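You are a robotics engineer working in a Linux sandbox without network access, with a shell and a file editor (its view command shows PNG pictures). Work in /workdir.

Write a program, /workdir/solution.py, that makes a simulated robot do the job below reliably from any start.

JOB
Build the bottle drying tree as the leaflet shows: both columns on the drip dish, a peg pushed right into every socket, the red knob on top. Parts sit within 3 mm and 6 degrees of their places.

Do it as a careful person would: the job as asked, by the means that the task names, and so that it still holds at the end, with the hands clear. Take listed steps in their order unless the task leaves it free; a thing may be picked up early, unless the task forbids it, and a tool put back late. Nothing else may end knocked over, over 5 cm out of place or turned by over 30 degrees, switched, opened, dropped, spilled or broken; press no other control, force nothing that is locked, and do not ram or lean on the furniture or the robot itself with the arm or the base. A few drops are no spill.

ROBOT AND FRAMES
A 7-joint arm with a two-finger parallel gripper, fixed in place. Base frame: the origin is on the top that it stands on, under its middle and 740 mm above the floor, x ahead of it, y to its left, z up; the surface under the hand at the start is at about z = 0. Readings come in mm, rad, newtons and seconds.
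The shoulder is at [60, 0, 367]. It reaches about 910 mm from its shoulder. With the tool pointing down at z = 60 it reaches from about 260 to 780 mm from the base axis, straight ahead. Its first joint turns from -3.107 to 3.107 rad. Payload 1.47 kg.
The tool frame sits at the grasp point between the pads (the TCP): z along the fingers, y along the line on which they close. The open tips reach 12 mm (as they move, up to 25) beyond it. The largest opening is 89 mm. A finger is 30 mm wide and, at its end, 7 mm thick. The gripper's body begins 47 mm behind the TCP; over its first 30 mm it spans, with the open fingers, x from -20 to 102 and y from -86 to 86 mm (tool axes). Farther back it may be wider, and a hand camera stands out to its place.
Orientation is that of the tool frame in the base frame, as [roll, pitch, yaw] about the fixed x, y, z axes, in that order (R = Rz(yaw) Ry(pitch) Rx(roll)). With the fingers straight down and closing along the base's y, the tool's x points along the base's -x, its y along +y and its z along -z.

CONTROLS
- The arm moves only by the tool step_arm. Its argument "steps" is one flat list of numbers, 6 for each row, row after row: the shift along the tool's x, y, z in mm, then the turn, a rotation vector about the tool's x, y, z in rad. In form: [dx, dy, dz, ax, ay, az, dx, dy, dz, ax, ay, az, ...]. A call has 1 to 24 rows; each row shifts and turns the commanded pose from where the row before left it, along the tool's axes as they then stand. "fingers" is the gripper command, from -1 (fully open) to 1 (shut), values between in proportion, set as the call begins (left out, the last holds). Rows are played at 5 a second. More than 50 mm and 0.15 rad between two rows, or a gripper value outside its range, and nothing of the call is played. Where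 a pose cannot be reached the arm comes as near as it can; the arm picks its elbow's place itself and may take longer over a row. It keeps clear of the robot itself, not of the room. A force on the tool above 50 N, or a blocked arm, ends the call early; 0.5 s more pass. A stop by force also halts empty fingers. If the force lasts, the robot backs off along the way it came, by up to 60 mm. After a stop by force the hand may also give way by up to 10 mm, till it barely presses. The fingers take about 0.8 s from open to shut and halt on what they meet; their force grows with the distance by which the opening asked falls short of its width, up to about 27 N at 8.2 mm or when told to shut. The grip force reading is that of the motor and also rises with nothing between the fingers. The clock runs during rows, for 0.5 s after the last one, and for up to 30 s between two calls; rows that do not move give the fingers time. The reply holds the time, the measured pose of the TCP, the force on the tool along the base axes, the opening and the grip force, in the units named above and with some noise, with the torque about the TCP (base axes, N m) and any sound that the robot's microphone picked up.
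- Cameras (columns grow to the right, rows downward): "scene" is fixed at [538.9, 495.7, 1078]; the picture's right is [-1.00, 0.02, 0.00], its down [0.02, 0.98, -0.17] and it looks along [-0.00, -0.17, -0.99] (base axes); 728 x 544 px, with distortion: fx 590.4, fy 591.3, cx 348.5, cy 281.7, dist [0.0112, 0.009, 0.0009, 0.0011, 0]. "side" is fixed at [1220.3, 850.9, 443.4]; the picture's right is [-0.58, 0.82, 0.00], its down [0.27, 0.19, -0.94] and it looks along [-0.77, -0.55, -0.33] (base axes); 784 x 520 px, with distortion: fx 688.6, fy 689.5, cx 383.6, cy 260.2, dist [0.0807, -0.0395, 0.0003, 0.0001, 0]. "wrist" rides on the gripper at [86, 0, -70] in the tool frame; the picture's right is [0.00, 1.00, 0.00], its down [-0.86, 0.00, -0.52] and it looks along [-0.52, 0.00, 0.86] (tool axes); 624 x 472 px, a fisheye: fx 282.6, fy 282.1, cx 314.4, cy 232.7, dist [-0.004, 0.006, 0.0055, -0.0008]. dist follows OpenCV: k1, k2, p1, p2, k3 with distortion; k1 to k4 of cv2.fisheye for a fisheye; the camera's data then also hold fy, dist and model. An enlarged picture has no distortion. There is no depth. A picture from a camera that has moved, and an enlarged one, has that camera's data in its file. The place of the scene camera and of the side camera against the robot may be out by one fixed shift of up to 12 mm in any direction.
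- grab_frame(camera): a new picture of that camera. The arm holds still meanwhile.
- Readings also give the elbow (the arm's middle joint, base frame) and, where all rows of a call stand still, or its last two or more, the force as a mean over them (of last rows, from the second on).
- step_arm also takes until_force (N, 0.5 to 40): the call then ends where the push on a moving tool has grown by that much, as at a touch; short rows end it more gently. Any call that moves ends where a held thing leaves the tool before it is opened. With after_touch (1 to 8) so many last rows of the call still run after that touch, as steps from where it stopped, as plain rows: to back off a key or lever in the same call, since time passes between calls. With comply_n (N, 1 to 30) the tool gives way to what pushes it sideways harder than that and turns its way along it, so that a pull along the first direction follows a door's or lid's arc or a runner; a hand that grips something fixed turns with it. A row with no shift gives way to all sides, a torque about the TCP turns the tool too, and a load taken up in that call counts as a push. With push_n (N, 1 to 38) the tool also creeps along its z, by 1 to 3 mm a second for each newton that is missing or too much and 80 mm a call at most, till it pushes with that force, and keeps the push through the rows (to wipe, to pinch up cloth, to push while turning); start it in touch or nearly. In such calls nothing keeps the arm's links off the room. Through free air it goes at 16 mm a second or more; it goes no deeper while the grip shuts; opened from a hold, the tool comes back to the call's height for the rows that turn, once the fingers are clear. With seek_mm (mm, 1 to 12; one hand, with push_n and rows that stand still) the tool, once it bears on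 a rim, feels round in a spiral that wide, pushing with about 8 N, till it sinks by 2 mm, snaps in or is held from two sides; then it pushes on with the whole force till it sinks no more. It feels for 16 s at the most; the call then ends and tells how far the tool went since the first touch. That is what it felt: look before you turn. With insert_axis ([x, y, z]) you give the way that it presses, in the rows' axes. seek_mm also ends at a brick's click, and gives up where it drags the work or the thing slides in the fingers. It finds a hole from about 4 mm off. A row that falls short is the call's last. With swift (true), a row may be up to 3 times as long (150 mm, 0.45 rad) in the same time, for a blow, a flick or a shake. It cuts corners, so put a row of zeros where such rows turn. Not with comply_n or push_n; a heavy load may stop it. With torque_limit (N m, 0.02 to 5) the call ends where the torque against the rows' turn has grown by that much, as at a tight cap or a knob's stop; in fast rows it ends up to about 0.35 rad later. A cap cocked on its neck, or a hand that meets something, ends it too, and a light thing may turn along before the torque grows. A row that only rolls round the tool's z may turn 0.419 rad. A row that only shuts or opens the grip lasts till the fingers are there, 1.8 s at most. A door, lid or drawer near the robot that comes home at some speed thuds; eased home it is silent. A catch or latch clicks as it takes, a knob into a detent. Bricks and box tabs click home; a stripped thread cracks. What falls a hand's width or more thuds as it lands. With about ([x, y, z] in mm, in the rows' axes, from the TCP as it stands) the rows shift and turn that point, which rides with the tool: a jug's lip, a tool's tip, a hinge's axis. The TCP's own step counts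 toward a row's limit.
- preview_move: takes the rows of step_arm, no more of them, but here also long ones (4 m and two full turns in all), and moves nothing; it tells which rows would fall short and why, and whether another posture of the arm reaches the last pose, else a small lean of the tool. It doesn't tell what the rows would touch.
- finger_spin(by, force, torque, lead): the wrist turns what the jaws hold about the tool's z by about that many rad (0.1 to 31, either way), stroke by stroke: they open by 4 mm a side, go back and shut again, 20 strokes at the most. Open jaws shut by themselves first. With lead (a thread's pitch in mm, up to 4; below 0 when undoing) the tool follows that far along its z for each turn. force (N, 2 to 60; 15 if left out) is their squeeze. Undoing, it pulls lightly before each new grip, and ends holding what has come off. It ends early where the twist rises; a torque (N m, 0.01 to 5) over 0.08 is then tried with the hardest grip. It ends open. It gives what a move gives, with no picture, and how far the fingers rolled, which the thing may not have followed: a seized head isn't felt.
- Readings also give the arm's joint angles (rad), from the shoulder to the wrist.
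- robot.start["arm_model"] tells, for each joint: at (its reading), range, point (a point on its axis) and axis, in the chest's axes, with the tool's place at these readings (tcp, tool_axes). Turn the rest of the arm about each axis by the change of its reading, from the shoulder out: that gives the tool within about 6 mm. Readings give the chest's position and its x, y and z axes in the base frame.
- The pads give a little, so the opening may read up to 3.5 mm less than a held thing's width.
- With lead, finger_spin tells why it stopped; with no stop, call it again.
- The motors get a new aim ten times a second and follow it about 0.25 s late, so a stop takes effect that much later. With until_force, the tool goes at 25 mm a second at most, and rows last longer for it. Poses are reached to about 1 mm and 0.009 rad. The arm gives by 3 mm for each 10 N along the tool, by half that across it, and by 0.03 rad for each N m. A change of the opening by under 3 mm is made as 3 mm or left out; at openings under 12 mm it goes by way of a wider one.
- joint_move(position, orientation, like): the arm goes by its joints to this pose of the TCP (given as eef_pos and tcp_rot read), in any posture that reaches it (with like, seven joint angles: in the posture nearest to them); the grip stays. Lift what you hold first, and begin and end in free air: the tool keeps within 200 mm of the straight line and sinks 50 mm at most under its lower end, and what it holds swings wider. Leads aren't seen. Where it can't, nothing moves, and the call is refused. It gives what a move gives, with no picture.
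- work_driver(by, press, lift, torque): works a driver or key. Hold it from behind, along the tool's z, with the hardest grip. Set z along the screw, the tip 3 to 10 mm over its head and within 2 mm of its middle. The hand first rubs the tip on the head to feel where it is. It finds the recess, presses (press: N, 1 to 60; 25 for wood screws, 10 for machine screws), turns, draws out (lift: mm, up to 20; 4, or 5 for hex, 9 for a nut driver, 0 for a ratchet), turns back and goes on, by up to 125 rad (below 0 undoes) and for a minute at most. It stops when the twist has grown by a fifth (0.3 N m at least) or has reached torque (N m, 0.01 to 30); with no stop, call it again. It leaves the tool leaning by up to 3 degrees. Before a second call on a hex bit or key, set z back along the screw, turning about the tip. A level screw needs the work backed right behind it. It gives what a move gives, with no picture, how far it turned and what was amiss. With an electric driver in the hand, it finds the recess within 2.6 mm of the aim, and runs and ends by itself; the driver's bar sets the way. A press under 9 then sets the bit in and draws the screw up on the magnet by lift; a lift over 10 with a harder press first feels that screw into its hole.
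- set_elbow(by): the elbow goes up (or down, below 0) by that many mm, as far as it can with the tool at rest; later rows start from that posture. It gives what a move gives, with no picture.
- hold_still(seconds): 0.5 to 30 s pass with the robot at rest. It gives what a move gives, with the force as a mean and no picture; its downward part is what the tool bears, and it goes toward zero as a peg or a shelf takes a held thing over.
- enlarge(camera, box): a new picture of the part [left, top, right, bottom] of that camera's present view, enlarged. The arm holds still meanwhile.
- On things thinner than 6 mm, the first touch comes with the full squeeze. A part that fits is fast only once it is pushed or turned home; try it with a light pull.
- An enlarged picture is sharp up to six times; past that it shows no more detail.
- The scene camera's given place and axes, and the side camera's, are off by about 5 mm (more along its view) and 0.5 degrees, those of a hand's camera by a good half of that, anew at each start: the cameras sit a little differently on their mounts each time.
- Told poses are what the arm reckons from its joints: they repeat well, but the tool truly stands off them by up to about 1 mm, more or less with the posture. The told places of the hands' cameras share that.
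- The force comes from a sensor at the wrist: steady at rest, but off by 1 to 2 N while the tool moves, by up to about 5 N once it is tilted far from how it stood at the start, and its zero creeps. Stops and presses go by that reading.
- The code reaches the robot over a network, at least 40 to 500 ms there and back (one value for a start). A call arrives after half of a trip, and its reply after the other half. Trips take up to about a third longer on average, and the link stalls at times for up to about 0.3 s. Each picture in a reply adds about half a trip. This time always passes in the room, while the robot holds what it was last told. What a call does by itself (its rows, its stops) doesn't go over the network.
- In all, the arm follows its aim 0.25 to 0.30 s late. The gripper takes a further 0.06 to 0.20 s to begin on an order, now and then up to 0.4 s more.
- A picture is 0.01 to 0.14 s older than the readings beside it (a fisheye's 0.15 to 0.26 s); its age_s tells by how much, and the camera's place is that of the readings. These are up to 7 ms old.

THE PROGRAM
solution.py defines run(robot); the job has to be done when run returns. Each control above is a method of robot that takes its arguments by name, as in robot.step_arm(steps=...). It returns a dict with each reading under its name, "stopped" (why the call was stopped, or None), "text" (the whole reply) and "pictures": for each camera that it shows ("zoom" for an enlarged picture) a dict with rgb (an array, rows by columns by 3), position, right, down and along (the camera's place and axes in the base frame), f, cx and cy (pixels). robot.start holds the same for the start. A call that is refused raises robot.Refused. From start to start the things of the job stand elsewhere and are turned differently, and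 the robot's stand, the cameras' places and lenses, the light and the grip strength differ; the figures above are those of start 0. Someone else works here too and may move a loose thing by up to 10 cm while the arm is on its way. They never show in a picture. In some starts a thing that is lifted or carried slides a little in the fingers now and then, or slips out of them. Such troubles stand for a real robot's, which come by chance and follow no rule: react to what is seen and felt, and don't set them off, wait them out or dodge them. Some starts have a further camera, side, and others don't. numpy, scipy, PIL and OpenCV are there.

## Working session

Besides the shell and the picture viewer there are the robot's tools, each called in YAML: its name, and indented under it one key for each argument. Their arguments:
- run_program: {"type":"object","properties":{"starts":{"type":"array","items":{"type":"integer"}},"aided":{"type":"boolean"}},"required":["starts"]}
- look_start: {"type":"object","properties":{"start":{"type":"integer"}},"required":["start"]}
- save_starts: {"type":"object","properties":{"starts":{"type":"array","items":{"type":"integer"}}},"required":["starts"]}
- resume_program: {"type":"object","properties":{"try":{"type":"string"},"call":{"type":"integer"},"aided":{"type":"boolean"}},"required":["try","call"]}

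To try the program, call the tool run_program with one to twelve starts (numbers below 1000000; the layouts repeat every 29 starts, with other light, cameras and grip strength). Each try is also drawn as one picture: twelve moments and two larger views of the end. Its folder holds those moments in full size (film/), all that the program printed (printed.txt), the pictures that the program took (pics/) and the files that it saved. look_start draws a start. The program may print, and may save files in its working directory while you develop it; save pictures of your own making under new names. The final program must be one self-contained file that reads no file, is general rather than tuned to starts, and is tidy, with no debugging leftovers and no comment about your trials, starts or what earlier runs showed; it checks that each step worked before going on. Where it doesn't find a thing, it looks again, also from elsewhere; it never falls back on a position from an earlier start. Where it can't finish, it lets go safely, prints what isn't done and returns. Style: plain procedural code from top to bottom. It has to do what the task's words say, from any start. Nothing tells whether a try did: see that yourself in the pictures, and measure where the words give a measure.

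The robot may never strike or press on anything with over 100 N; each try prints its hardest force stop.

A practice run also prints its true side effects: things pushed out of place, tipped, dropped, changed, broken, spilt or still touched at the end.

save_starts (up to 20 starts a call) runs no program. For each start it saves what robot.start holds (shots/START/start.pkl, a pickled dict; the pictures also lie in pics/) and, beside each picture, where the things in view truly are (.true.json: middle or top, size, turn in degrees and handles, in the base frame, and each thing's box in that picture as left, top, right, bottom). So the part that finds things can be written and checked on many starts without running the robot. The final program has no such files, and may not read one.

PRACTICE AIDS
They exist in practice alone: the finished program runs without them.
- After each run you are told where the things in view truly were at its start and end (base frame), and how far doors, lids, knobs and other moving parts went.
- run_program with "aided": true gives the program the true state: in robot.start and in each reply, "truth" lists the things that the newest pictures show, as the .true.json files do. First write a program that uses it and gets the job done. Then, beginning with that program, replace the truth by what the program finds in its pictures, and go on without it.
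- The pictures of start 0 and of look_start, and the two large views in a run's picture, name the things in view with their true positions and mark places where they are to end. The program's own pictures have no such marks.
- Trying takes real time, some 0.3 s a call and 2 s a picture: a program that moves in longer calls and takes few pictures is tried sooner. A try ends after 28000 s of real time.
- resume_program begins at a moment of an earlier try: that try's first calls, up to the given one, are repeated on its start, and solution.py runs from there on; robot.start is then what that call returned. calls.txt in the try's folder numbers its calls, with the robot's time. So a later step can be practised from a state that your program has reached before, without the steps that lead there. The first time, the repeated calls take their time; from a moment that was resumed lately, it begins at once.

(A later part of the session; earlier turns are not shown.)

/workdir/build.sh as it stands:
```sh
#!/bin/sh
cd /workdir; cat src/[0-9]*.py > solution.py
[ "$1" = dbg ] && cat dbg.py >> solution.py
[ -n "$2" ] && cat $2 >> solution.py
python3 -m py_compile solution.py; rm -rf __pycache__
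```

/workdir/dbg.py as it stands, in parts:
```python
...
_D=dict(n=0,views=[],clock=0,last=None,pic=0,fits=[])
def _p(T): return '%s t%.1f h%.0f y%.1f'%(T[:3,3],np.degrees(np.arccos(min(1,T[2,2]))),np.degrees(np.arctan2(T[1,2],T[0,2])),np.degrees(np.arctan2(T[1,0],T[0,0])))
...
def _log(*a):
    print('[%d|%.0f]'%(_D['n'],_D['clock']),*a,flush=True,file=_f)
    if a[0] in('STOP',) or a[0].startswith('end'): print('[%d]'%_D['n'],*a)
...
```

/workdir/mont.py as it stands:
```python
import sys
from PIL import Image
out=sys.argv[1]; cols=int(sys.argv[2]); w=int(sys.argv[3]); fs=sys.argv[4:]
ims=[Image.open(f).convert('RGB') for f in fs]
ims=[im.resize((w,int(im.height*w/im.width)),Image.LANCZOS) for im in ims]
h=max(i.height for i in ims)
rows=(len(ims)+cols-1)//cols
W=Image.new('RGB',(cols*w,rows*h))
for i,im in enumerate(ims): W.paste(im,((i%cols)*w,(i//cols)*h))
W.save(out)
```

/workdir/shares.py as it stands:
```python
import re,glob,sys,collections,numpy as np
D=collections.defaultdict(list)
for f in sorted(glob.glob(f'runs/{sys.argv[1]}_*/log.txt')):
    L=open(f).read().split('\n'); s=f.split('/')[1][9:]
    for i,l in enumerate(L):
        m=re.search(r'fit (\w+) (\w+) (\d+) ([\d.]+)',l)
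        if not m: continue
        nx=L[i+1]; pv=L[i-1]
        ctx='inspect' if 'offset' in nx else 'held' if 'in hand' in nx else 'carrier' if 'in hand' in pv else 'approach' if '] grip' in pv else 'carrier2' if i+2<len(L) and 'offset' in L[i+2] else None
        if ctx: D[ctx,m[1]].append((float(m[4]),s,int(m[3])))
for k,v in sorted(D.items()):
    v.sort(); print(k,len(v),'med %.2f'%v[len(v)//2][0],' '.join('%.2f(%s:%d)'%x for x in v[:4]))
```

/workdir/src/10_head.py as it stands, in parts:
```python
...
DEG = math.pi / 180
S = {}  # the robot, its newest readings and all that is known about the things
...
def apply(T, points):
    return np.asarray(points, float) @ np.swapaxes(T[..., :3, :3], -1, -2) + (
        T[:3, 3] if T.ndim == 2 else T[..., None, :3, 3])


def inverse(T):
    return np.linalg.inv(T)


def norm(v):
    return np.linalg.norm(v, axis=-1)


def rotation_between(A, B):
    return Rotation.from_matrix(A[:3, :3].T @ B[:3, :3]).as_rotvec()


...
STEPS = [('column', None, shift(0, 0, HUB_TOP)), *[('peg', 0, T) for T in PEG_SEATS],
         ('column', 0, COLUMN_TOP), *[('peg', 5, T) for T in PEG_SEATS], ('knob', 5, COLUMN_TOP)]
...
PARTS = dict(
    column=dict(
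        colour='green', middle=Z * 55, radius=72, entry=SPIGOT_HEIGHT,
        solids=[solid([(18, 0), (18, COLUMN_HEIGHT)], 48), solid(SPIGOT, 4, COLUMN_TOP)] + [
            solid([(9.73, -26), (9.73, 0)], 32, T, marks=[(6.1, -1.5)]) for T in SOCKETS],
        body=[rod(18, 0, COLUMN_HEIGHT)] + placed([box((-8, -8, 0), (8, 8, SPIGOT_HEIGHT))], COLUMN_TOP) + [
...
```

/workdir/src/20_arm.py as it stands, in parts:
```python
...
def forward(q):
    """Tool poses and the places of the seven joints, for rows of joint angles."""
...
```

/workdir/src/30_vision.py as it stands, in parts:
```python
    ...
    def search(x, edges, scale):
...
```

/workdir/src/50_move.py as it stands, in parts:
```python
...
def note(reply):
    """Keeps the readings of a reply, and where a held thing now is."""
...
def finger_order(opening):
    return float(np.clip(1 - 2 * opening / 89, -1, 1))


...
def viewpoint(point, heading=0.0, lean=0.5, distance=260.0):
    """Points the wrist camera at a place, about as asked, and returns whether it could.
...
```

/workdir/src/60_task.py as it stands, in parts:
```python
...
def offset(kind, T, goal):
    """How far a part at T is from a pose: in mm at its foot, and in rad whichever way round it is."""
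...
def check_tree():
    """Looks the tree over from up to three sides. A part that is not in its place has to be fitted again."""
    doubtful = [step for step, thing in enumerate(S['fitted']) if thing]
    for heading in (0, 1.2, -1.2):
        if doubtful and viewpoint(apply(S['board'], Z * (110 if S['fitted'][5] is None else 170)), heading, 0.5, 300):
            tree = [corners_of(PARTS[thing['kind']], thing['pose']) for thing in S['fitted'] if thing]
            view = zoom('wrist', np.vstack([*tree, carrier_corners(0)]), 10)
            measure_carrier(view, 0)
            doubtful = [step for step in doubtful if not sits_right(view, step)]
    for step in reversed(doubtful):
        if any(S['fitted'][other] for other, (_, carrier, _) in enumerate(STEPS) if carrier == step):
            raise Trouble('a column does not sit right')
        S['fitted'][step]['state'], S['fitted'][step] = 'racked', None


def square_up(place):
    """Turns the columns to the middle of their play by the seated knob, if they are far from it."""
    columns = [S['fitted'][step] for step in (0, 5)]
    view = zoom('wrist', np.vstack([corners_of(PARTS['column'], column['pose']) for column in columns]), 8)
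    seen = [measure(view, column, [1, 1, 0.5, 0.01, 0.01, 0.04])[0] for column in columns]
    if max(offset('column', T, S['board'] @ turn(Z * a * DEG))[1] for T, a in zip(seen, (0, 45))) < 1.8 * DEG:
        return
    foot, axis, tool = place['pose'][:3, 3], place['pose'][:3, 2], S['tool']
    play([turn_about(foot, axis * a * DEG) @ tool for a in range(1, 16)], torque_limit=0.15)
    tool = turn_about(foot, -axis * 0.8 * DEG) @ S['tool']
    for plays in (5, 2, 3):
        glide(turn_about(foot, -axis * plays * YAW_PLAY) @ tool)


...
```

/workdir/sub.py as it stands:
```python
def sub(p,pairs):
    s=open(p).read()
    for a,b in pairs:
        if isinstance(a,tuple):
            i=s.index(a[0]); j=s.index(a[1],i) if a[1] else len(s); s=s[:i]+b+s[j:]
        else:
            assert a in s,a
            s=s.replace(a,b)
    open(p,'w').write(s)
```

run_program:
  starts: [0,17,18,19,20,21,22,23,25,26,27,28]

```text
start 0: the program ran to its end; ended at 439 s after 284 calls; force stops 0; side effects: none; picture: runs/018_start0/film.png
truly, at the start (base frame, mm): drip dish middle [532.0, 263.0, 45.0], turned -179.0 degrees; green column middle [861.0, 337.0, 70.0], turned 78.0 degrees; white peg middle [696.0, 345.0, 62.0], turned -179.0 degrees; white peg middle [696.0, 299.0, 62.0], turned -179.0 degrees; white peg middle [697.0, 253.0, 62.0], turned -179.0 degrees; white peg middle [697.0, 207.0, 62.0], turned -179.0 degrees; green column middle [242.0, 403.0, 58.0], turned 38.0 degrees; white peg middle [366.0, 342.0, 62.0], turned -179.0 degrees; white peg middle [366.0, 296.0, 62.0], turned -179.0 degrees; white peg middle [367.0, 250.0, 62.0], turned -179.0 degrees; white peg middle [367.0, 204.0, 62.0], turned -179.0 degrees; red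 top knob middle [263.0, 200.0, 43.0], turned -68.0 degrees; leaflet middle [538.0, -105.0, 133.0], turned 179.0 degrees; tree board middle [532.0, 208.0, 17.0], turned -179.0 degrees
truly, at the end (base frame, mm): drip dish middle [532.0, 263.0, 45.0], turned -179.0 degrees; green column middle [532.0, 264.0, 200.0], turned 135.0 degrees; white peg middle [572.0, 304.0, 211.0], turned -133.0 degrees; white peg middle [573.0, 223.0, 210.0], turned -162.0 degrees; white peg middle [491.0, 223.0, 210.0], turned 108.0 degrees; white peg middle [491.0, 304.0, 210.0], turned -126.0 degrees; green column middle [532.0, 264.0, 110.0], turned 1.0 degrees; white peg middle [532.0, 206.0, 120.0], turned 76.0 degrees; white peg middle [474.0, 263.0, 120.0], turned 166.0 degrees; white peg middle [531.0, 321.0, 121.0], turned 144.0 degrees; white peg middle [589.0, 264.0, 120.0], turned 82.0 degrees; red top knob middle [532.0, 264.0, 263.0], turned -89.0 degrees
[274] STOP step_arm stopped in row 6: the torque grew by the amount asked; the commanded pose is now the measured one
The tree is built.
[284] end; cpu 20

start 17: the program ran to its end; ended at 408 s after 269 calls; force stops 0; side effects: none; picture: runs/018_start17/film.png
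truly, at the start (base frame, mm): drip dish middle [509.0, 262.0, 45.0], turned 180.0 degrees; green column middle [847.0, 356.0, 70.0], turned 136.0 degrees; white peg middle [674.0, 341.0, 62.0], turned 180.0 degrees; white peg middle [674.0, 295.0, 62.0], turned 180.0 degrees; white peg middle [674.0, 249.0, 62.0], turned 180.0 degrees; white peg middle [674.0, 203.0, 62.0], turned 180.0 degrees; green column middle [241.0, 358.0, 70.0], turned -69.0 degrees; white peg middle [344.0, 343.0, 62.0], turned 180.0 degrees; white peg middle [344.0, 297.0, 62.0], turned 180.0 degrees; white peg middle [344.0, 251.0, 62.0], turned 180.0 degrees; white peg middle [344.0, 205.0, 62.0], turned 180.0 degrees; red top knob middle [268.0, 184.0, 43.0], turned 71.0 degrees; tree board middle [509.0, 207.0, 17.0], turned 180.0 degrees
truly, at the end (base frame, mm): drip dish middle [509.0, 262.0, 45.0], turned 180.0 degrees; green column middle [509.0, 262.0, 200.0], turned -135.0 degrees; white peg middle [550.0, 303.0, 210.0], turned -120.0 degrees; white peg middle [549.0, 221.0, 211.0], turned 130.0 degrees; white peg middle [468.0, 221.0, 210.0], turned -54.0 degrees; white peg middle [468.0, 303.0, 210.0], turned -127.0 degrees; green column middle [509.0, 262.0, 110.0], turned -90.0 degrees; white peg middle [509.0, 204.0, 120.0], turned 75.0 degrees; white peg middle [451.0, 262.0, 120.0], turned -63.0 degrees; white peg middle [509.0, 320.0, 120.0], turned 131.0 degrees; white peg middle [566.0, 262.0, 121.0], turned 89.0 degrees; red top knob middle [509.0, 262.0, 263.0], turned 90.0 degrees
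The tree is built.
[269] end; cpu 19

start 18: the program ran to its end; ended at 437 s after 272 calls; force stops 0; side effects: none; picture: runs/018_start18/film.png
truly, at the start (base frame, mm): drip dish middle [552.0, 229.0, 45.0], turned 179.0 degrees; green column middle [836.0, 330.0, 70.0], turned -80.0 degrees; white peg middle [718.0, 306.0, 62.0], turned 179.0 degrees; white peg middle [718.0, 260.0, 62.0], turned 179.0 degrees; white peg middle [717.0, 214.0, 62.0], turned 179.0 degrees; white peg middle [716.0, 168.0, 62.0], turned 179.0 degrees; green column middle [292.0, 375.0, 58.0], turned -48.0 degrees; white peg middle [388.0, 312.0, 62.0], turned 179.0 degrees; white peg middle [388.0, 266.0, 62.0], turned 179.0 degrees; white peg middle [387.0, 220.0, 62.0], turned 179.0 degrees; white peg middle [386.0, 174.0, 62.0], turned 179.0 degrees; red top knob middle [301.0, 188.0, 43.0], turned 146.0 degrees
truly, at the end (base frame, mm): drip dish middle [552.0, 229.0, 45.0], turned 179.0 degrees; green column middle [552.0, 229.0, 200.0], turned -136.0 degrees; white peg middle [511.0, 189.0, 210.0], turned -19.0 degrees; white peg middle [512.0, 271.0, 210.0], turned -144.0 degrees; white peg middle [593.0, 269.0, 211.0], turned 138.0 degrees; white peg middle [593.0, 188.0, 210.0], turned 149.0 degrees; green column middle [552.0, 229.0, 110.0], turned -91.0 degrees; white peg middle [551.0, 172.0, 120.0], turned 74.0 degrees; white peg middle [494.0, 230.0, 120.0], turned 164.0 degrees; white peg middle [553.0, 287.0, 121.0], turned 148.0 degrees; white peg middle [610.0, 228.0, 120.0], turned 80.0 degrees; red top knob middle [553.0, 230.0, 263.0], turned 89.0 degrees; leaflet middle [471.0, -136.0, 133.0], turned -176.0 degrees
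[262] STOP step_arm stopped in row 8: the torque grew by the amount asked; the commanded pose is now the measured one
The tree is built.
[272] end; cpu 20

start 19: the program ran to its end; ended at 424 s after 265 calls; force stops 0; side effects: none; picture: runs/018_start19/film.png
truly, at the start (base frame, mm): drip dish middle [515.0, 172.0, 45.0], turned -176.0 degrees; green column middle [782.0, 280.0, 70.0], turned -20.0 degrees; white peg middle [675.0, 262.0, 62.0], turned -176.0 degrees; white peg middle [678.0, 216.0, 62.0], turned -176.0 degrees; white peg middle [681.0, 170.0, 62.0], turned -176.0 degrees; white peg middle [684.0, 124.0, 62.0], turned -176.0 degrees; green column middle [242.0, 215.0, 70.0], turned -176.0 degrees; white peg middle [346.0, 242.0, 62.0], turned -176.0 degrees; white peg middle [349.0, 196.0, 62.0], turned -176.0 degrees; white peg middle [351.0, 150.0, 62.0], turned -176.0 degrees; white peg middle [354.0, 104.0, 62.0], turned -176.0 degrees; red top knob middle [258.0, 80.0, 43.0], turned 132.0 degrees; tree board middle [519.0, 117.0, 17.0], turned -176.0 degrees
truly, at the end (base frame, mm): drip dish middle [515.0, 172.0, 45.0], turned -176.0 degrees; green column middle [515.0, 172.0, 200.0], turned -41.0 degrees; white peg middle [559.0, 134.0, 210.0], turned 153.0 degrees; white peg middle [477.0, 129.0, 210.0], turned 112.0 degrees; white peg middle [472.0, 211.0, 210.0], turned -123.0 degrees; white peg middle [553.0, 216.0, 210.0], turned 166.0 degrees; green column middle [515.0, 172.0, 110.0], turned -176.0 degrees; white peg middle [519.0, 115.0, 121.0], turned 91.0 degrees; white peg middle [458.0, 169.0, 120.0], turned 121.0 degrees; white peg middle [512.0, 230.0, 120.0], turned -168.0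 degrees; white peg middle [573.0, 176.0, 120.0], turned 102.0 degrees; red top knob middle [516.0, 172.0, 263.0], turned -177.0 degrees
The tree is built.
[265] end; cpu 20

start 20: the program ran to its end; ended at 416 s after 264 calls; force stops 0; side effects: none; picture: runs/018_start20/film.png
truly, at the start (base frame, mm): drip dish middle [540.0, 262.0, 45.0], turned 179.0 degrees; green column middle [755.0, 423.0, 58.0], turned 31.0 degrees; white peg middle [707.0, 339.0, 62.0], turned 179.0 degrees; white peg middle [706.0, 293.0, 62.0], turned 179.0 degrees; white peg middle [705.0, 247.0, 62.0], turned 179.0 degrees; white peg middle [704.0, 201.0, 62.0], turned 179.0 degrees; green column middle [287.0, 341.0, 70.0], turned -164.0 degrees; white peg middle [377.0, 346.0, 62.0], turned 179.0 degrees; white peg middle [376.0, 300.0, 62.0], turned 179.0 degrees; white peg middle [375.0, 254.0, 62.0], turned 179.0 degrees; white peg middle [374.0, 208.0, 62.0], turned 179.0 degrees; red top knob middle [277.0, 159.0, 43.0], turned 47.0 degrees; leaflet middle [518.0, -107.0, 133.0], turned 178.0 degrees; spinner lid middle [510.0, -397.0, 243.0], turned to -0.0 degrees (shut 0.0, open 95.0); spinner crank middle [558.0, -395.0, 282.0], turned to -0.0 degrees (shut 0.0, open 360.0); cheese dish middle [300.0, -335.0, 140.0], turned 0.0 degrees
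truly, at the end (base frame, mm): drip dish middle [540.0, 262.0, 45.0], turned 179.0 degrees; green column middle [540.0, 263.0, 200.0], turned 44.0 degrees; white peg middle [580.0, 221.0, 210.0], turned 93.0 degrees; white peg middle [499.0, 223.0, 210.0], turned -19.0 degrees; white peg middle [501.0, 304.0, 211.0], turned -135.0 degrees; white peg middle [582.0, 303.0, 211.0], turned 134.0 degrees; green column middle [540.0, 263.0, 110.0], turned 179.0 degrees; white peg middle [539.0, 205.0, 120.0], turned 74.0 degrees; white peg middle [483.0, 264.0, 121.0], turned 167.0 degrees; white peg middle [541.0, 320.0, 121.0], turned 144.0 degrees; white peg middle [598.0, 262.0, 120.0], turned 80.0 degrees; red top knob middle [541.0, 263.0, 263.0], turned -1.0 degrees; leaflet middle [518.0, -107.0, 133.0], turned 178.0 degrees
truly, parts that move: spinner lid turns from 0 (shut) to 95 (open) degrees: -0 at the start, -0 to -0 on the way, -0 at the end; spinner crank turns from 0 (shut) to 360 (open) degrees: -0 at the start, -0 to -0 on the way, -0 at the end; cheese mill crank turns from 0 (shut) to 360 (open) degrees: -0 at the start, -0 to -0 on the way, -0 at the end
The tree is built.
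[264] end; cpu 20

start 21: the program ran to its end; ended at 375 s after 237 calls; force stops 0; side effects: none; picture: runs/018_start21/film.png
truly, at the start (base frame, mm): drip dish middle [425.0, 320.0, 45.0], turned -180.0 degrees; green column middle [687.0, 475.0, 58.0], turned -159.0 degrees; white peg middle [589.0, 400.0, 62.0], turned -180.0 degrees; white peg middle [590.0, 354.0, 62.0], turned -180.0 degrees; white peg middle [590.0, 308.0, 62.0], turned -180.0 degrees; white peg middle [590.0, 262.0, 62.0], turned -180.0 degrees; green column middle [171.0, 392.0, 70.0], turned 35.0 degrees; white peg middle [259.0, 400.0, 62.0], turned -180.0 degrees; white peg middle [260.0, 354.0, 62.0], turned -180.0 degrees; white peg middle [260.0, 308.0, 62.0], turned -180.0 degrees; white peg middle [260.0, 262.0, 62.0], turned -180.0 degrees; red top knob middle [169.0, 207.0, 43.0], turned -106.0 degrees; leaflet middle [510.0, -40.0, 133.0], turned 177.0 degrees; spinner crank middle [458.0, -345.0, 282.0], turned to -0.0 degrees (shut 0.0, open 360.0); spinner lid middle [410.0, -347.0, 243.0], turned to -0.0 degrees (shut 0.0, open 95.0); salad spinner middle [410.0, -337.0, 174.0], turned 0.0 degrees
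truly, at the end (base frame, mm): drip dish middle [425.0, 320.0, 45.0], turned -180.0 degrees; green column middle [424.0, 320.0, 200.0], turned -134.0 degrees; white peg middle [466.0, 280.0, 211.0], turned 135.0 degrees; white peg middle [384.0, 279.0, 210.0], turned -93.0 degrees; white peg middle [383.0, 360.0, 210.0], turned -126.0 degrees; white peg middle [465.0, 361.0, 210.0], turned 144.0 degrees; green column middle [425.0, 320.0, 110.0], turned 0.0 degrees; white peg middle [425.0, 262.0, 120.0], turned 76.0 degrees; white peg middle [367.0, 319.0, 121.0], turned -123.0 degrees; white peg middle [424.0, 377.0, 121.0], turned 146.0 degrees; white peg middle [482.0, 320.0, 120.0], turned 99.0 degrees; red top knob middle [425.0, 320.0, 263.0], turned -90.0 degrees
truly, parts that move: spinner crank turns from 0 (shut) to 360 (open) degrees: -0 at the start, -0 to -0 on the way, -0 at the end; spinner lid turns from 0 (shut) to 95 (open) degrees: -0 at the start, -0 to -0 on the way, -0 at the end
The tree is built.
[237] end; cpu 21

start 22: the program ran to its end; ended at 478 s after 300 calls; force stops 0; side effects: none; picture: runs/018_start22/film.png
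truly, at the start (base frame, mm): drip dish middle [431.0, 312.0, 45.0], turned 180.0 degrees; green column middle [725.0, 562.0, 29.0], turned -152.0 degrees; white peg middle [596.0, 392.0, 62.0], turned 180.0 degrees; white peg middle [596.0, 346.0, 62.0], turned 180.0 degrees; white peg middle [596.0, 300.0, 62.0], turned 180.0 degrees; white peg middle [596.0, 254.0, 62.0], turned 180.0 degrees; green column middle [182.0, 403.0, 70.0], turned -70.0 degrees; white peg middle [266.0, 393.0, 62.0], turned 180.0 degrees; white peg middle [266.0, 347.0, 62.0], turned 180.0 degrees; white peg middle [266.0, 301.0, 62.0], turned 180.0 degrees; white peg middle [266.0, 255.0, 62.0], turned 180.0 degrees; red top knob middle [182.0, 200.0, 43.0], turned -177.0 degrees; tree board middle [431.0, 257.0, 17.0], turned 180.0 degrees
truly, at the end (base frame, mm): drip dish middle [431.0, 312.0, 45.0], turned 180.0 degrees; green column middle [430.0, 312.0, 200.0], turned 136.0 degrees; white peg middle [470.0, 353.0, 211.0], turned 126.0 degrees; white peg middle [472.0, 272.0, 210.0], turned 150.0 degrees; white peg middle [390.0, 271.0, 210.0], turned -93.0 degrees; white peg middle [389.0, 352.0, 210.0], turned -126.0 degrees; green column middle [431.0, 312.0, 110.0], turned -89.0 degrees; white peg middle [432.0, 254.0, 120.0], turned 76.0 degrees; white peg middle [373.0, 311.0, 121.0], turned -121.0 degrees; white peg middle [430.0, 370.0, 121.0], turned 141.0 degrees; white peg middle [488.0, 313.0, 120.0], turned 82.0 degrees; red top knob middle [430.0, 312.0, 263.0], turned -179.0 degrees
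[27] STOP step_arm stopped in row 4: the held thing left the tool; the commanded pose is now the measured one
Trouble: the column slipped out of the fingers.
The tree is built.
[300] end; cpu 28

start 23: the program ran to its end; ended at 416 s after 275 calls; force stops 0; side effects: none; picture: runs/018_start23/film.png
truly, at the start (base frame, mm): drip dish middle [441.0, 322.0, 45.0], turned -180.0 degrees; green column middle [691.0, 462.0, 58.0], turned 4.0 degrees; white peg middle [605.0, 403.0, 62.0], turned -180.0 degrees; white peg middle [606.0, 357.0, 62.0], turned -180.0 degrees; white peg middle [606.0, 311.0, 62.0], turned -180.0 degrees; white peg middle [606.0, 265.0, 62.0], turned -180.0 degrees; green column middle [242.0, 478.0, 58.0], turned -85.0 degrees; white peg middle [275.0, 401.0, 62.0], turned -180.0 degrees; white peg middle [276.0, 355.0, 62.0], turned -180.0 degrees; white peg middle [276.0, 309.0, 62.0], turned -180.0 degrees; white peg middle [276.0, 263.0, 62.0], turned -180.0 degrees; red top knob middle [206.0, 286.0, 43.0], turned -180.0 degrees; leaflet middle [543.0, -46.0, 133.0], turned 178.0 degrees; spinner lid middle [460.0, -347.0, 243.0], turned to -0.0 degrees (shut 0.0, open 95.0); spinner crank middle [508.0, -345.0, 282.0], turned to -0.0 degrees (shut 0.0, open 360.0); salad spinner middle [460.0, -337.0, 174.0], turned 0.0 degrees
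truly, at the end (base frame, mm): drip dish middle [441.0, 322.0, 45.0], turned -180.0 degrees; green column middle [441.0, 323.0, 200.0], turned 46.0 degrees; white peg middle [482.0, 283.0, 211.0], turned 137.0 degrees; white peg middle [401.0, 282.0, 211.0], turned -85.0 degrees; white peg middle [399.0, 363.0, 210.0], turned -126.0 degrees; white peg middle [481.0, 364.0, 211.0], turned 141.0 degrees; green column middle [441.0, 323.0, 110.0], turned -89.0 degrees; white peg middle [441.0, 265.0, 120.0], turned 76.0 degrees; white peg middle [384.0, 322.0, 121.0], turned -125.0 degrees; white peg middle [440.0, 380.0, 120.0], turned 154.0 degrees; white peg middle [498.0, 323.0, 121.0], turned 95.0 degrees; red top knob middle [441.0, 323.0, 263.0], turned -179.0 degrees
truly, parts that move: spinner lid turns from 0 (shut) to 95 (open) degrees: -0 at the start, -0 to -0 on the way, -0 at the end; spinner crank turns from 0 (shut) to 360 (open) degrees: -0 at the start, -0 to -0 on the way, -0 at the end
The tree is built.
[275] end; cpu 20

start 25: the program ran to its end; ended at 443 s after 269 calls; force stops 0; side effects: none; picture: runs/018_start25/film.png
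truly, at the start (base frame, mm): drip dish middle [494.0, 221.0, 45.0], turned -175.0 degrees; green column middle [736.0, 394.0, 58.0], turned -126.0 degrees; white peg middle [651.0, 315.0, 62.0], turned -175.0 degrees; white peg middle [655.0, 269.0, 62.0], turned -175.0 degrees; white peg middle [659.0, 224.0, 62.0], turned -175.0 degrees; white peg middle [663.0, 178.0, 62.0], turned -175.0 degrees; green column middle [205.0, 309.0, 70.0], turned -1.0 degrees; white peg middle [322.0, 286.0, 62.0], turned -175.0 degrees; white peg middle [326.0, 240.0, 62.0], turned -175.0 degrees; white peg middle [330.0, 194.0, 62.0], turned -175.0 degrees; white peg middle [334.0, 148.0, 62.0], turned -175.0 degrees; red top knob middle [259.0, 147.0, 43.0], turned 11.0 degrees; leaflet middle [472.0, -157.0, 133.0], turned 179.0 degrees; tree board middle [498.0, 166.0, 17.0], turned -175.0 degrees
truly, at the end (base frame, mm): drip dish middle [494.0, 221.0, 45.0], turned -175.0 degrees; green column middle [493.0, 221.0, 200.0], turned -129.0 degrees; white peg middle [538.0, 185.0, 211.0], turned 136.0 degrees; white peg middle [457.0, 177.0, 210.0], turned 114.0 degrees; white peg middle [449.0, 258.0, 210.0], turned -121.0 degrees; white peg middle [530.0, 266.0, 210.0], turned 168.0 degrees; green column middle [493.0, 221.0, 110.0], turned 6.0 degrees; white peg middle [499.0, 164.0, 120.0], turned 81.0 degrees; white peg middle [436.0, 215.0, 120.0], turned 104.0 degrees; white peg middle [488.0, 278.0, 121.0], turned -156.0 degrees; white peg middle [551.0, 227.0, 120.0], turned 87.0 degrees; red top knob middle [494.0, 221.0, 263.0], turned 5.0 degrees
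The tree is built.
[269] end; cpu 21

start 26: the program ran to its end; ended at 540 s after 268 calls; force stops 0; side effects: none; picture: runs/018_start26/film.png
truly, at the start (base frame, mm): drip dish middle [486.0, 277.0, 45.0], turned 178.0 degrees; green column middle [782.0, 340.0, 70.0], turned -17.0 degrees; white peg middle [653.0, 351.0, 62.0], turned 178.0 degrees; white peg middle [652.0, 305.0, 62.0], turned 178.0 degrees; white peg middle [650.0, 259.0, 62.0], turned 178.0 degrees; white peg middle [648.0, 213.0, 62.0], turned 178.0 degrees; green column middle [218.0, 346.0, 70.0], turned 178.0 degrees; white peg middle [323.0, 362.0, 62.0], turned 178.0 degrees; white peg middle [322.0, 316.0, 62.0], turned 178.0 degrees; white peg middle [320.0, 270.0, 62.0], turned 178.0 degrees; white peg middle [319.0, 224.0, 62.0], turned 178.0 degrees; red top knob middle [252.0, 171.0, 43.0], turned -81.0 degrees; leaflet middle [553.0, -107.0, 133.0], turned 178.0 degrees; tree board middle [484.0, 222.0, 17.0], turned 178.0 degrees; spinner lid middle [460.0, -397.0, 243.0], turned to -0.0 degrees (shut 0.0, open 95.0); salad spinner middle [460.0, -387.0, 174.0], turned 0.0 degrees
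truly, at the end (base frame, mm): drip dish middle [486.0, 277.0, 45.0], turned 178.0 degrees; green column middle [485.0, 277.0, 200.0], turned 44.0 degrees; white peg middle [527.0, 317.0, 210.0], turned -95.0 degrees; white peg middle [525.0, 235.0, 210.0], turned 149.0 degrees; white peg middle [444.0, 237.0, 210.0], turned -73.0 degrees; white peg middle [445.0, 318.0, 210.0], turned -127.0 degrees; green column middle [486.0, 277.0, 110.0], turned 178.0 degrees; white peg middle [484.0, 220.0, 121.0], turned 88.0 degrees; white peg middle [428.0, 279.0, 120.0], turned -119.0 degrees; white peg middle [487.0, 335.0, 120.0], turned 129.0 degrees; white peg middle [543.0, 275.0, 120.0], turned 80.0 degrees; red top knob middle [486.0, 277.0, 263.0], turned -91.0 degrees
truly, parts that move: spinner lid turns from 0 (shut) to 95 (open) degrees: -0 at the start, -0 to -0 on the way, -0 at the end
The tree is built.
[268] end; cpu 20

start 27: the program ran to its end; ended at 491 s after 288 calls; force stops 0; side effects: none; picture: runs/018_start27/film.png
truly, at the start (base frame, mm): drip dish middle [537.0, 204.0, 45.0], turned 180.0 degrees; green column middle [798.0, 300.0, 70.0], turned -53.0 degrees; white peg middle [703.0, 284.0, 62.0], turned 180.0 degrees; white peg middle [702.0, 238.0, 62.0], turned 180.0 degrees; white peg middle [702.0, 192.0, 62.0], turned 180.0 degrees; white peg middle [702.0, 146.0, 62.0], turned 180.0 degrees; green column middle [253.0, 289.0, 70.0], turned -87.0 degrees; white peg middle [373.0, 285.0, 62.0], turned 180.0 degrees; white peg middle [372.0, 239.0, 62.0], turned 180.0 degrees; white peg middle [372.0, 193.0, 62.0], turned 180.0 degrees; white peg middle [372.0, 147.0, 62.0], turned 180.0 degrees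; red top knob middle [303.0, 79.0, 43.0], turned 23.0 degrees; leaflet middle [552.0, -144.0, 133.0], turned -179.0 degrees; tree board middle [537.0, 149.0, 17.0], turned 180.0 degrees; cheese dish middle [300.0, -385.0, 140.0], turned 0.0 degrees; spinner lid middle [510.0, -447.0, 243.0], turned to -0.0 degrees (shut 0.0, open 95.0)
truly, at the end (base frame, mm): drip dish middle [537.0, 204.0, 45.0], turned 180.0 degrees; green column middle [537.0, 205.0, 200.0], turned -45.0 degrees; white peg middle [578.0, 164.0, 211.0], turned 79.0 degrees; white peg middle [497.0, 164.0, 211.0], turned 94.0 degrees; white peg middle [497.0, 246.0, 211.0], turned -136.0 degrees; white peg middle [578.0, 245.0, 211.0], turned 137.0 degrees; green column middle [537.0, 205.0, 110.0], turned -90.0 degrees; white peg middle [537.0, 147.0, 121.0], turned 92.0 degrees; white peg middle [480.0, 205.0, 120.0], turned 98.0 degrees; white peg middle [538.0, 262.0, 120.0], turned -172.0 degrees; white peg middle [595.0, 204.0, 120.0], turned 98.0 degrees; red top knob middle [537.0, 205.0, 263.0], turned 0.0 degrees
truly, parts that move: spinner lid turns from 0 (shut) to 95 (open) degrees: -0 at the start, -0 to -0 on the way, -0 at the end; spinner crank turns from 0 (shut) to 360 (open) degrees: -0 at the start, -0 to -0 on the way, -0 at the end; cheese mill crank turns from 0 (shut) to 360 (open) degrees: -0 at the start, -0 to -0 on the way, -0 at the end
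Trouble: the fingers did not get the column.
The tree is built.
[288] end; cpu 23

start 28: the program ran to its end; ended at 421 s after 273 calls; force stops 0; side effects: none; picture: runs/018_start28/film.png
truly, at the start (base frame, mm): drip dish middle [495.0, 314.0, 45.0], turned -178.0 degrees; green column middle [785.0, 431.0, 70.0], turned 9.0 degrees; white peg middle [657.0, 401.0, 62.0], turned -178.0 degrees; white peg middle [659.0, 355.0, 62.0], turned -178.0 degrees; white peg middle [660.0, 309.0, 62.0], turned -178.0 degrees; white peg middle [662.0, 263.0, 62.0], turned -178.0 degrees; green column middle [234.0, 532.0, 29.0], turned 18.0 degrees; white peg middle [327.0, 387.0, 62.0], turned -178.0 degrees; white peg middle [329.0, 341.0, 62.0], turned -178.0 degrees; white peg middle [331.0, 295.0, 62.0], turned -178.0 degrees; white peg middle [333.0, 250.0, 62.0], turned -178.0 degrees; red top knob middle [250.0, 248.0, 43.0], turned 76.0 degrees; leaflet middle [452.0, -49.0, 133.0], turned 178.0 degrees; tree board middle [497.0, 259.0, 17.0], turned -178.0 degrees; spinner crank middle [508.0, -345.0, 282.0], turned to -0.0 degrees (shut 0.0, open 360.0); spinner lid middle [460.0, -347.0, 243.0], turned to -0.0 degrees (shut 0.0, open 95.0)
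truly, at the end (base frame, mm): drip dish middle [495.0, 314.0, 45.0], turned -178.0 degrees; green column middle [495.0, 314.0, 200.0], turned -41.0 degrees; white peg middle [457.0, 271.0, 210.0], turned -15.0 degrees; white peg middle [452.0, 352.0, 211.0], turned -130.0 degrees; white peg middle [533.0, 357.0, 211.0], turned 141.0 degrees; white peg middle [538.0, 276.0, 210.0], turned -158.0 degrees; green column middle [495.0, 314.0, 110.0], turned -177.0 degrees; white peg middle [498.0, 257.0, 120.0], turned 78.0 degrees; white peg middle [437.0, 311.0, 120.0], turned 168.0 degrees; white peg middle [492.0, 372.0, 120.0], turned 134.0 degrees; white peg middle [553.0, 317.0, 120.0], turned -114.0 degrees; red top knob middle [496.0, 314.0, 263.0], turned 94.0 degrees
truly, parts that move: spinner crank turns from 0 (shut) to 360 (open) degrees: -0 at the start, -0 to -0 on the way, -0 at the end; spinner lid turns from 0 (shut) to 95 (open) degrees: -0 at the start, -0 to -0 on the way, -0 at the end; cheese mill presser slides from 0 (shut) to 38 (open) mm: -0 at the start, -0 to -0 on the way, -0 at the end
The tree is built.
[273] end; cpu 20
```

```bash
cd /workdir && cp -r src src_v018
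python3 shares.py 018; grep -h -B3 -A8 "TROUBLE" runs/018_start27/log.txt runs/018_start22/log.txt | cut -c1-200; grep "strayed\|no route\|travel dq\|REACH" runs/018_*/log.txt | cut -c1-200; grep -h "slid" runs/018_*/log.txt | awk '{$1="";print}' | python3 -c "
import sys,re,numpy as np
v=np.array([[float(x) for x in re.findall(r'-?\d+\.\d*',l)] for l in sys.stdin]); print(np.sort(np.linalg.norm(v[:,:3],axis=1))[-8:],np.sort(np.linalg.norm(v[:,3:],axis=1))[-8:])"; grep -c "push 10" runs/018_*/log.txt
```

```text
('approach', 'column') 27 med 0.90 0.79(22:124) 0.81(25:19) 0.83(27:19) 0.83(28:19)
('approach', 'knob') 12 med 0.92 0.81(22:244) 0.86(27:229) 0.88(19:212) 0.88(21:211)
('approach', 'peg') 96 med 0.90 0.69(18:147) 0.75(27:49) 0.78(17:198) 0.78(27:147)
('carrier', 'column') 121 med 0.81 0.65(0:208) 0.66(19:144) 0.66(27:239) 0.68(25:231)
('carrier', 'dish') 11 med 0.91 0.90(17:26) 0.90(25:29) 0.91(0:29) 0.91(20:28)
('carrier2', 'column') 132 med 0.78 0.64(25:154) 0.64(27:281) 0.65(27:143) 0.66(25:262)
('carrier2', 'dish') 23 med 0.99 0.96(0:283) 0.97(25:268) 0.98(17:268) 0.98(20:263)
('held', 'column') 25 med 0.83 0.74(27:41) 0.77(25:29) 0.78(0:29) 0.78(18:27)
('held', 'knob') 12 med 0.65 0.24(25:231) 0.27(22:254) 0.28(27:239) 0.61(19:222)
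('held', 'peg') 97 med 0.78 0.40(22:215) 0.64(22:59) 0.65(25:66) 0.66(21:53)
('inspect', 'column') 60 med 0.81 0.71(27:281) 0.72(19:258) 0.72(25:268) 0.73(21:230)
('inspect', 'knob') 24 med 0.81 0.71(27:287) 0.72(18:271) 0.73(25:265) 0.74(0:283)
('inspect', 'peg') 192 med 0.88 0.64(21:236) 0.70(27:287) 0.73(0:283) 0.74(23:274)
[16|20] ==== step 0 column
[16|20] grip column loose [253.3 291.5  13.8] t0.2 h85 y3.0 cost0.2 w16 h105 lean0 -> goal 0.8s
[19|29]   fit column wrist 19 0.83 [252.8 289.3  12.1] t0.1 h56 y3.4 moved [-0.5 -2.2 -1.7] 0.4deg
[27|42] TROUBLE the fingers did not get the column
[30|44]   fit column scene 30 0.84 [275.5 244.3  14. ] t0.3 h92 y2.2 moved [0.4 1.  2.1] 2.2deg
[30|44]   fit column scene 30 0.16 [287.6 279.3  65.3] t113.4 h-110 y0.2 moved [ 1.4 -1.7  1.2] 1.7deg
[30|44]   fit column scene 30 0.20 [257.7 203.9  25.2] t65.8 h69 y136.9 moved [ 0.7  3.9 -3.5] 1.5deg
[30|44] ==== check
[30|44] ==== step 0 column
[30|44] grip column loose [275.5 244.3  14. ] t0.3 h92 y2.2 cost0.2 w16 h105 lean0 -> goal 0.6s
[32|48]   fit column wrist 32 0.85 [275.2 242.4  12.3] t0.1 h87 y2.7 moved [-0.3 -1.9 -1.8] 0.5deg
[41|65]   fit column wrist 41 0.74 [537.4 202.9 108.8] t0.3 h-140 y0.0 moved [-0.1 -0.5 -0.2] 0.2deg
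--
[16|19] grip column loose [181.6 404.2  14.1] t0.6 h-33 y19.3 cost0.1 w16 h105 lean0 -> goal 0.8s
[19|26]   fit column wrist 19 0.90 [182.4 403.3  12.8] t0.1 h27 y19.6 moved [ 0.9 -0.9 -1.2] 0.6deg
[27|39] STOP step_arm stopped in row 4: the held thing left the tool; the commanded pose is now the measured one
[27|39] TROUBLE the column slipped out of the fingers
[30|40]   fit column scene 30 0.88 [184.4 412.   14. ] t0.6 h-33 y19.6 moved [1.6 1.5 1.9] 0.7deg
[30|40]   fit column scene 30 0.19 [207.6 381.8  65.3] t113.5 h138 y-111.9 moved [-2.3 -0.6  1.1] 3.7deg
[30|40]   fit column scene 30 0.21 [146.8 438.9  25.3] t66.4 h-42 y26.0 moved [ 2.5  0.9 -3.6] 2.2deg
[30|40] ==== check
[30|40] ==== step 0 column
[30|40] grip column loose [184.4 412.   14. ] t0.6 h-33 y19.6 cost0.1 w16 h105 lean0 -> goal 0.9s
[33|45]   fit column wrist 33 0.90 [185.2 411.5  13. ] t0.1 h56 y20.0 moved [ 0.9 -0.4 -1. ] 0.7deg
[42|61]   fit column wrist 42 0.79 [431.  311.9 109.5] t0.2 h141 y0.4 moved [-0.6 -0.7 -0.6] 0.3deg
runs/018_start17/log.txt:[122|185]   carry strayed [-0.31, 0.71, 0.85, 1.54, -0.47, 0.88, -0.26]
runs/018_start21/log.txt:[1|2]   no route [1.53, 1.0, -2.09, 2.02, 0.83, 1.72, 2.44] [0.72, -0.36, 0.0, 2.45, -0.0, 0.55, 0.0]
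runs/018_start22/log.txt:[129|208]   carry strayed [0.72, 1.09, 0.35, 1.29, -1.34, 0.18, 0.58]
runs/018_start28/log.txt:[28|42]   carry strayed [1.61, 0.99, -0.64, 1.4, -0.56, 1.61, 1.56]
[1.72916165 1.83847763 1.91049732 1.97484177 2.16101828 3.30302891
 4.63680925 5.90677577] [0.73484692 0.81240384 1.10905365 1.2328828  1.70293864 2.40831892
 3.30605505 3.42344855]
runs/018_start0/log.txt:0
runs/018_start17/log.txt:0
runs/018_start18/log.txt:0
runs/018_start19/log.txt:0
runs/018_start20/log.txt:0
runs/018_start21/log.txt:0
runs/018_start22/log.txt:1
runs/018_start23/log.txt:0
runs/018_start25/log.txt:0
runs/018_start26/log.txt:0
runs/018_start27/log.txt:0
runs/018_start28/log.txt:0
```

View /workdir/runs/018_start22/film.png

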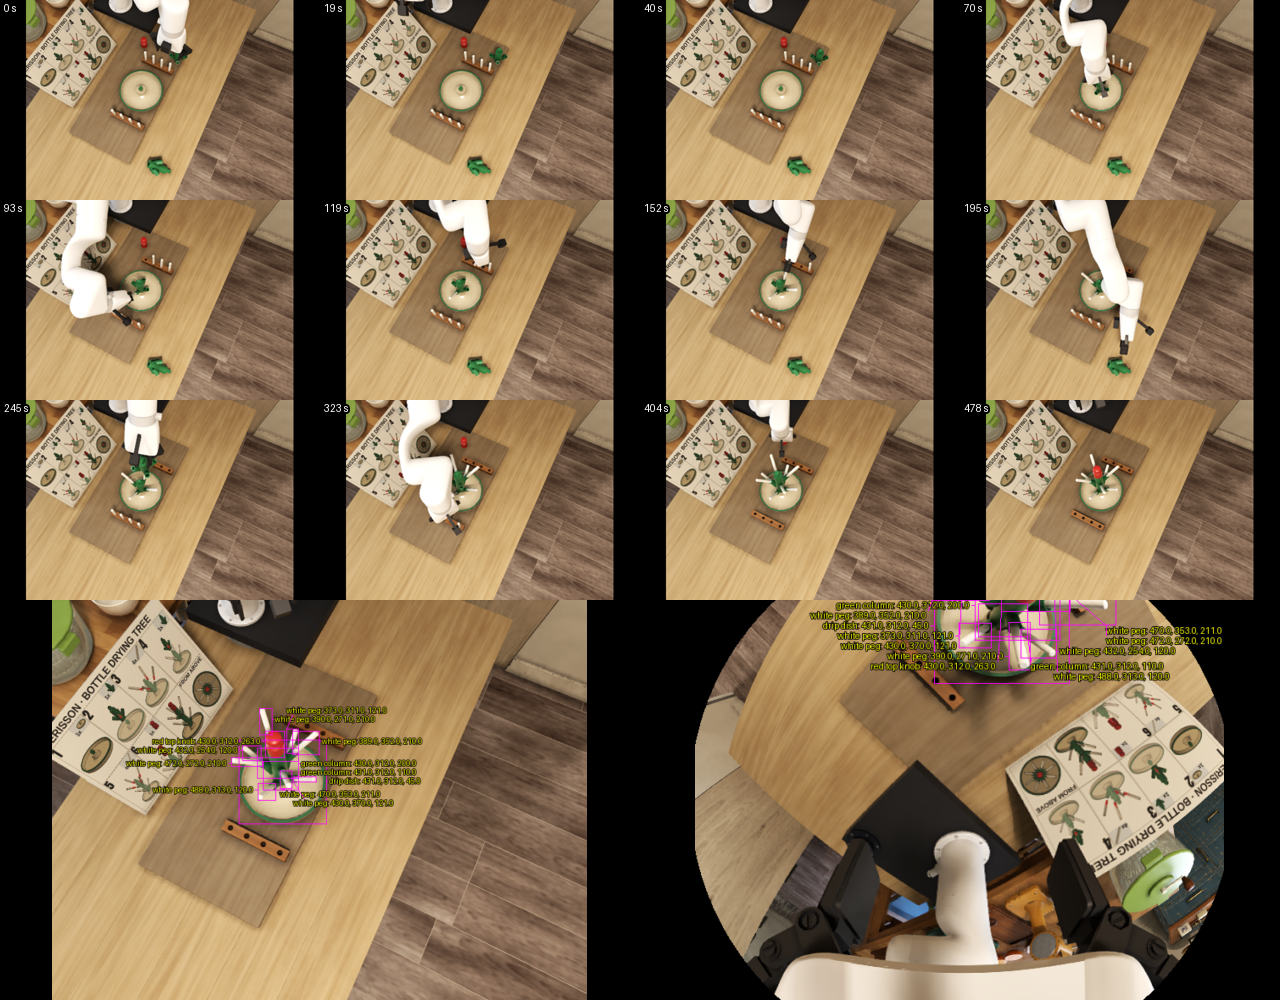

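```bash
cd /workdir && ls runs/018_start28 | grep -v "ov_\|state_"; cat > abserr.py <<'E'
exec(open('lib.py').read())
for d in sorted(glob.glob(f'runs/{sys.argv[1]}_*')):
    s=pickle.load(open(d+'/state_end.pkl','rb')); B=s['board']; F=s['fitted']
    if None in F: print(d,'incomplete',[f is not None for f in F]); continue
    ideal=[]
    for k,c,seat in STEPS: ideal.append((B if c is None else ideal[c])@seat)
    out=[]
    for i,(k,c,seat) in enumerate(STEPS):
        m=PARTS[k]['middle']
        cands=[j for j in range(11) if STEPS[j][0]==k]
        j=min(cands,key=lambda j:norm(apply(ideal[j],m)-apply(F[i]['pose'],m)))
        out.append('%.1f/%.1f'%(norm(apply(ideal[j],m)-apply(F[i]['pose'],m)),np.degrees(offset(k,F[i]['pose'],ideal[j])[1])))
    print(d[9:],' '.join(out),'sq' if 'torque grew' in open(d+'/log.txt').read() else '')
E
python3 abserr.py 018
```

```text
calls.txt
film
film.png
fits.pkl
log.txt
pics
printed.txt
solution.py
start0 0.7/0.3 2.0/1.4 1.3/0.9 1.4/1.0 1.7/1.1 1.1/0.7 1.1/0.6 1.3/1.1 2.5/1.6 1.9/1.0 2.2/1.1 sq
start17 0.4/0.5 1.5/1.2 1.8/1.6 1.3/0.9 1.5/0.9 0.5/0.2 1.6/1.5 0.8/1.4 1.1/1.1 1.9/1.6 2.1/1.6 
start18 0.6/0.5 1.9/1.3 1.7/1.3 1.5/1.1 1.5/0.8 0.7/0.5 1.8/1.4 1.9/1.0 1.5/0.8 0.9/1.0 1.8/1.0 sq
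start19 0.4/0.4 1.9/1.3 2.0/1.6 1.7/1.1 1.3/0.7 0.9/0.2 2.2/1.5 2.0/1.4 1.2/1.3 1.6/1.2 2.9/1.2 
start20 0.6/0.6 2.1/1.6 1.6/1.3 1.3/0.7 1.6/0.9 1.1/0.2 2.2/1.3 1.6/1.0 0.6/1.0 1.8/1.4 2.4/1.3 
start21 0.5/0.2 2.0/0.9 1.4/0.8 1.3/0.9 1.7/0.9 0.7/0.7 2.1/1.1 1.9/1.0 1.5/0.7 1.6/0.6 1.6/0.6 
start22 0.2/0.8 2.1/1.4 1.5/1.1 1.5/1.1 1.9/1.2 0.4/0.8 2.0/1.4 1.7/1.3 1.7/1.2 1.7/1.4 2.1/1.0 
start23 0.4/0.3 1.6/1.1 1.8/1.4 1.1/0.8 1.7/1.0 0.5/0.5 1.8/1.2 1.7/1.4 0.8/1.1 1.4/0.7 2.4/1.4 
start25 1.1/0.7 2.1/1.3 1.8/1.1 1.8/1.2 1.8/1.0 0.9/0.5 2.2/1.4 2.0/1.2 1.2/1.1 1.4/0.8 1.8/1.0 
start26 0.3/0.4 1.8/1.4 1.8/1.5 1.5/1.0 1.1/0.6 0.4/1.0 1.8/1.5 1.3/1.4 1.8/1.5 2.1/1.5 2.2/1.3 
start27 1.4/0.8 2.2/1.3 2.7/1.8 1.7/1.0 1.0/0.3 1.5/0.0 2.5/0.9 2.2/0.7 0.6/0.8 1.5/0.8 1.9/0.7 
start28 0.3/0.7 1.9/1.3 1.9/1.6 1.7/1.3 1.7/1.0 0.4/1.1 2.0/1.6 1.9/1.3 1.5/0.8 1.5/1.2 1.8/0.9 
```

```bash
cd /workdir && cat > offs.py <<'E'
import re,glob,sys,collections,numpy as np
D=collections.defaultdict(list)
for f in sorted(glob.glob(f'runs/{sys.argv[1]}_*/log.txt')):
    L=open(f).read().split('\n'); s=f.split('/')[1][9:]; ctx='step'
    for i,l in enumerate(L):
        if '====' in l: ctx='check' if 'check' in l else 'step'
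        m=re.search(r'offset (\w+) \[(.*)\] ([\d.]+)deg',l)
        if m and 'fit' in L[i-1] and np.abs(np.array(m[2].split(),float)).max()<20: D[ctx,m[1]].append([*map(float,m[2].split()),float(m[3])])
np.set_printoptions(precision=2,suppress=True)
for k,v in sorted(D.items()):
    v=np.array(v); print(k,len(v),'mean',v.mean(0),'sd',v.std(0),'maxd',np.sort(np.linalg.norm(v[:,:3],axis=1))[-3:],'maxa',v[:,3].max())
E
python3 offs.py 018; tail -28 runs/018_start19/log.txt | cut -c1-150 | tail -8; python3 mont.py pics/a.png 3 420 $(ls runs/018_start19/ov_*.jpg | tail -3)
```

```text
('check', 'column') 24 mean [-0.03 -0.   -0.09  0.55] sd [0.05 0.02 0.41 0.2 ] maxd [0.71 1.   1.2 ] maxa 1.0
('check', 'knob') 12 mean [-0.06  0.01  1.97  1.16] sd [0.11 0.09 0.29 0.35] maxd [2.3  2.41 2.42] maxa 1.8
('check', 'peg') 96 mean [-0.18  0.01  1.36  1.12] sd [0.05 0.07 0.32 0.21] maxd [2.01 2.02 2.2 ] maxa 1.8
('step', 'column') 24 mean [0.21 0.02 0.15 0.35] sd [0.2  0.15 0.28 0.19] maxd [0.61 0.67 1.16] maxa 0.9
('step', 'knob') 12 mean [ 0.   -0.12 -0.47  0.28] sd [0.15 0.17 0.15 0.15] maxd [0.71 0.71 0.79] maxa 0.5
('step', 'peg') 96 mean [-0.28  0.01  0.22  1.88] sd [0.09 0.07 0.31 0.29] maxd [0.95 0.95 1.17] maxa 2.4
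[264|421]   offset peg [-0.2  0.   1. ] 1.3deg
[264|421]   fit peg wrist 264 0.88 [498.4 153.1 173.9] t39.5 h-131 y-79.1 moved [-0.4 -0.3  1. ] 1.3deg
[264|421]   offset peg [-0.2 -0.1  1.1] 1.3deg
[264|421]   fit peg wrist 264 0.90 [535.2 155.4 174. ] t39.4 h-41 y-22.3 moved [ 0.4 -0.4  1.1] 1.3deg
[264|421]   offset peg [-0.2 -0.   1.3] 1.3deg
[264|421]   fit knob wrist 264 0.91 [515.4 172.6 235.1] t1.2 h14 y116.8 moved [-0.1 -0.1  2.3] 1.2deg
[264|421]   offset knob [-0.1  0.1  2.3] 1.2deg
[265|424] end; cpu 20
```

View /workdir/pics/a.png

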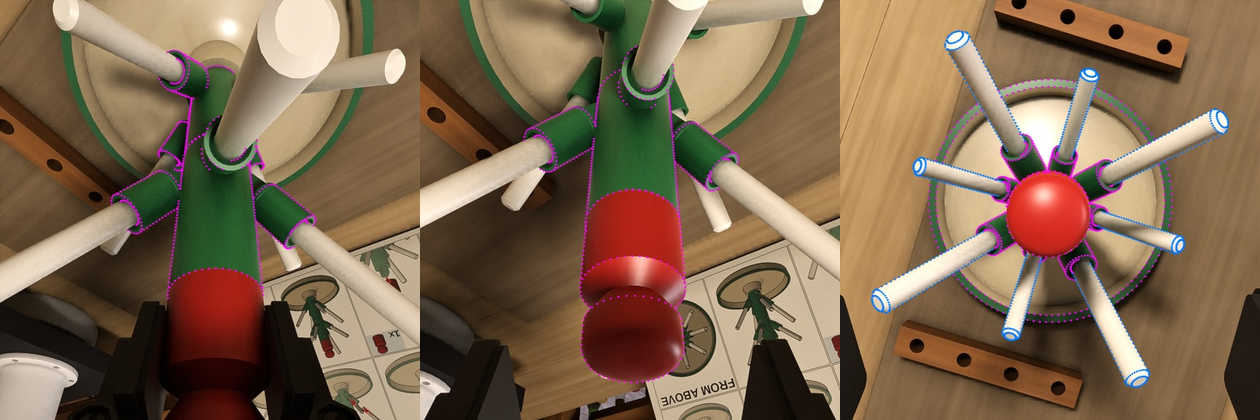

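```bash
cd /workdir && python3 - <<'E'
exec(open('sub.py').read())
sub('src/60_task.py',[
("from up to three sides","from up to four sides"),
("""    for heading in (0, 1.2, -1.2):
        if doubtful and viewpoint(apply(S['board'], Z * (110 if S['fitted'][5] is None else 170)), heading, 0.5, 300):
""","""    middle = apply(S['board'], Z * (110 if S['fitted'][5] is None else 170))
    for heading, lean in ((0, 0.0), (1.4, 0.0), (-1.4, 0.0), (0, 0.5)):
        if doubtful and viewpoint(middle, heading, lean, 300):
"""),
("< 1.8 * DEG:","< 1.3 * DEG:"),
])
E
cat > drop.py <<'E'

_carry2=carry
def carry(path):
    if 'plan' not in _D:
        rng=_D['rng']=np.random.default_rng(int(abs(sum(S['robot'].start['eef_pos']))*10)+SEED)
        _D['plan']=PLAN(rng)
    step=S['fitted'].index(None) if None in S['fitted'] else -1
    if step in _D['plan'] and len(path)>6:
        _D['plan'].remove(step)
        k=int(np.clip(_D['rng'].uniform(0,1.1)*len(path),2,len(path)-1))
        _carry2(path[:k])
        T=forward(path[k:k+3])[0]; chain=[S['tool'],*T]
        rows=[np.r_[(inverse(a)@b)[:3,3],rotation_between(a,b)] for a,b in zip(chain,chain[1:])]
        _log('STOP','forced drop step',step,_p(S['held']['pose']))
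        S['robot'].step_arm(steps=np.concatenate(rows).tolist(),fingers=finger_order(S['opening']+12))
        note(S['robot'].step_arm(steps=[0.0]*6,fingers=1.0))
        return False
    return _carry2(path)
SEED=0
PLAN=lambda rng:[int(rng.choice([1,2,3,4])),int(rng.choice([6,7,8,9]))]
E
./build.sh dbg drop.py
```

```text
(no output)
```

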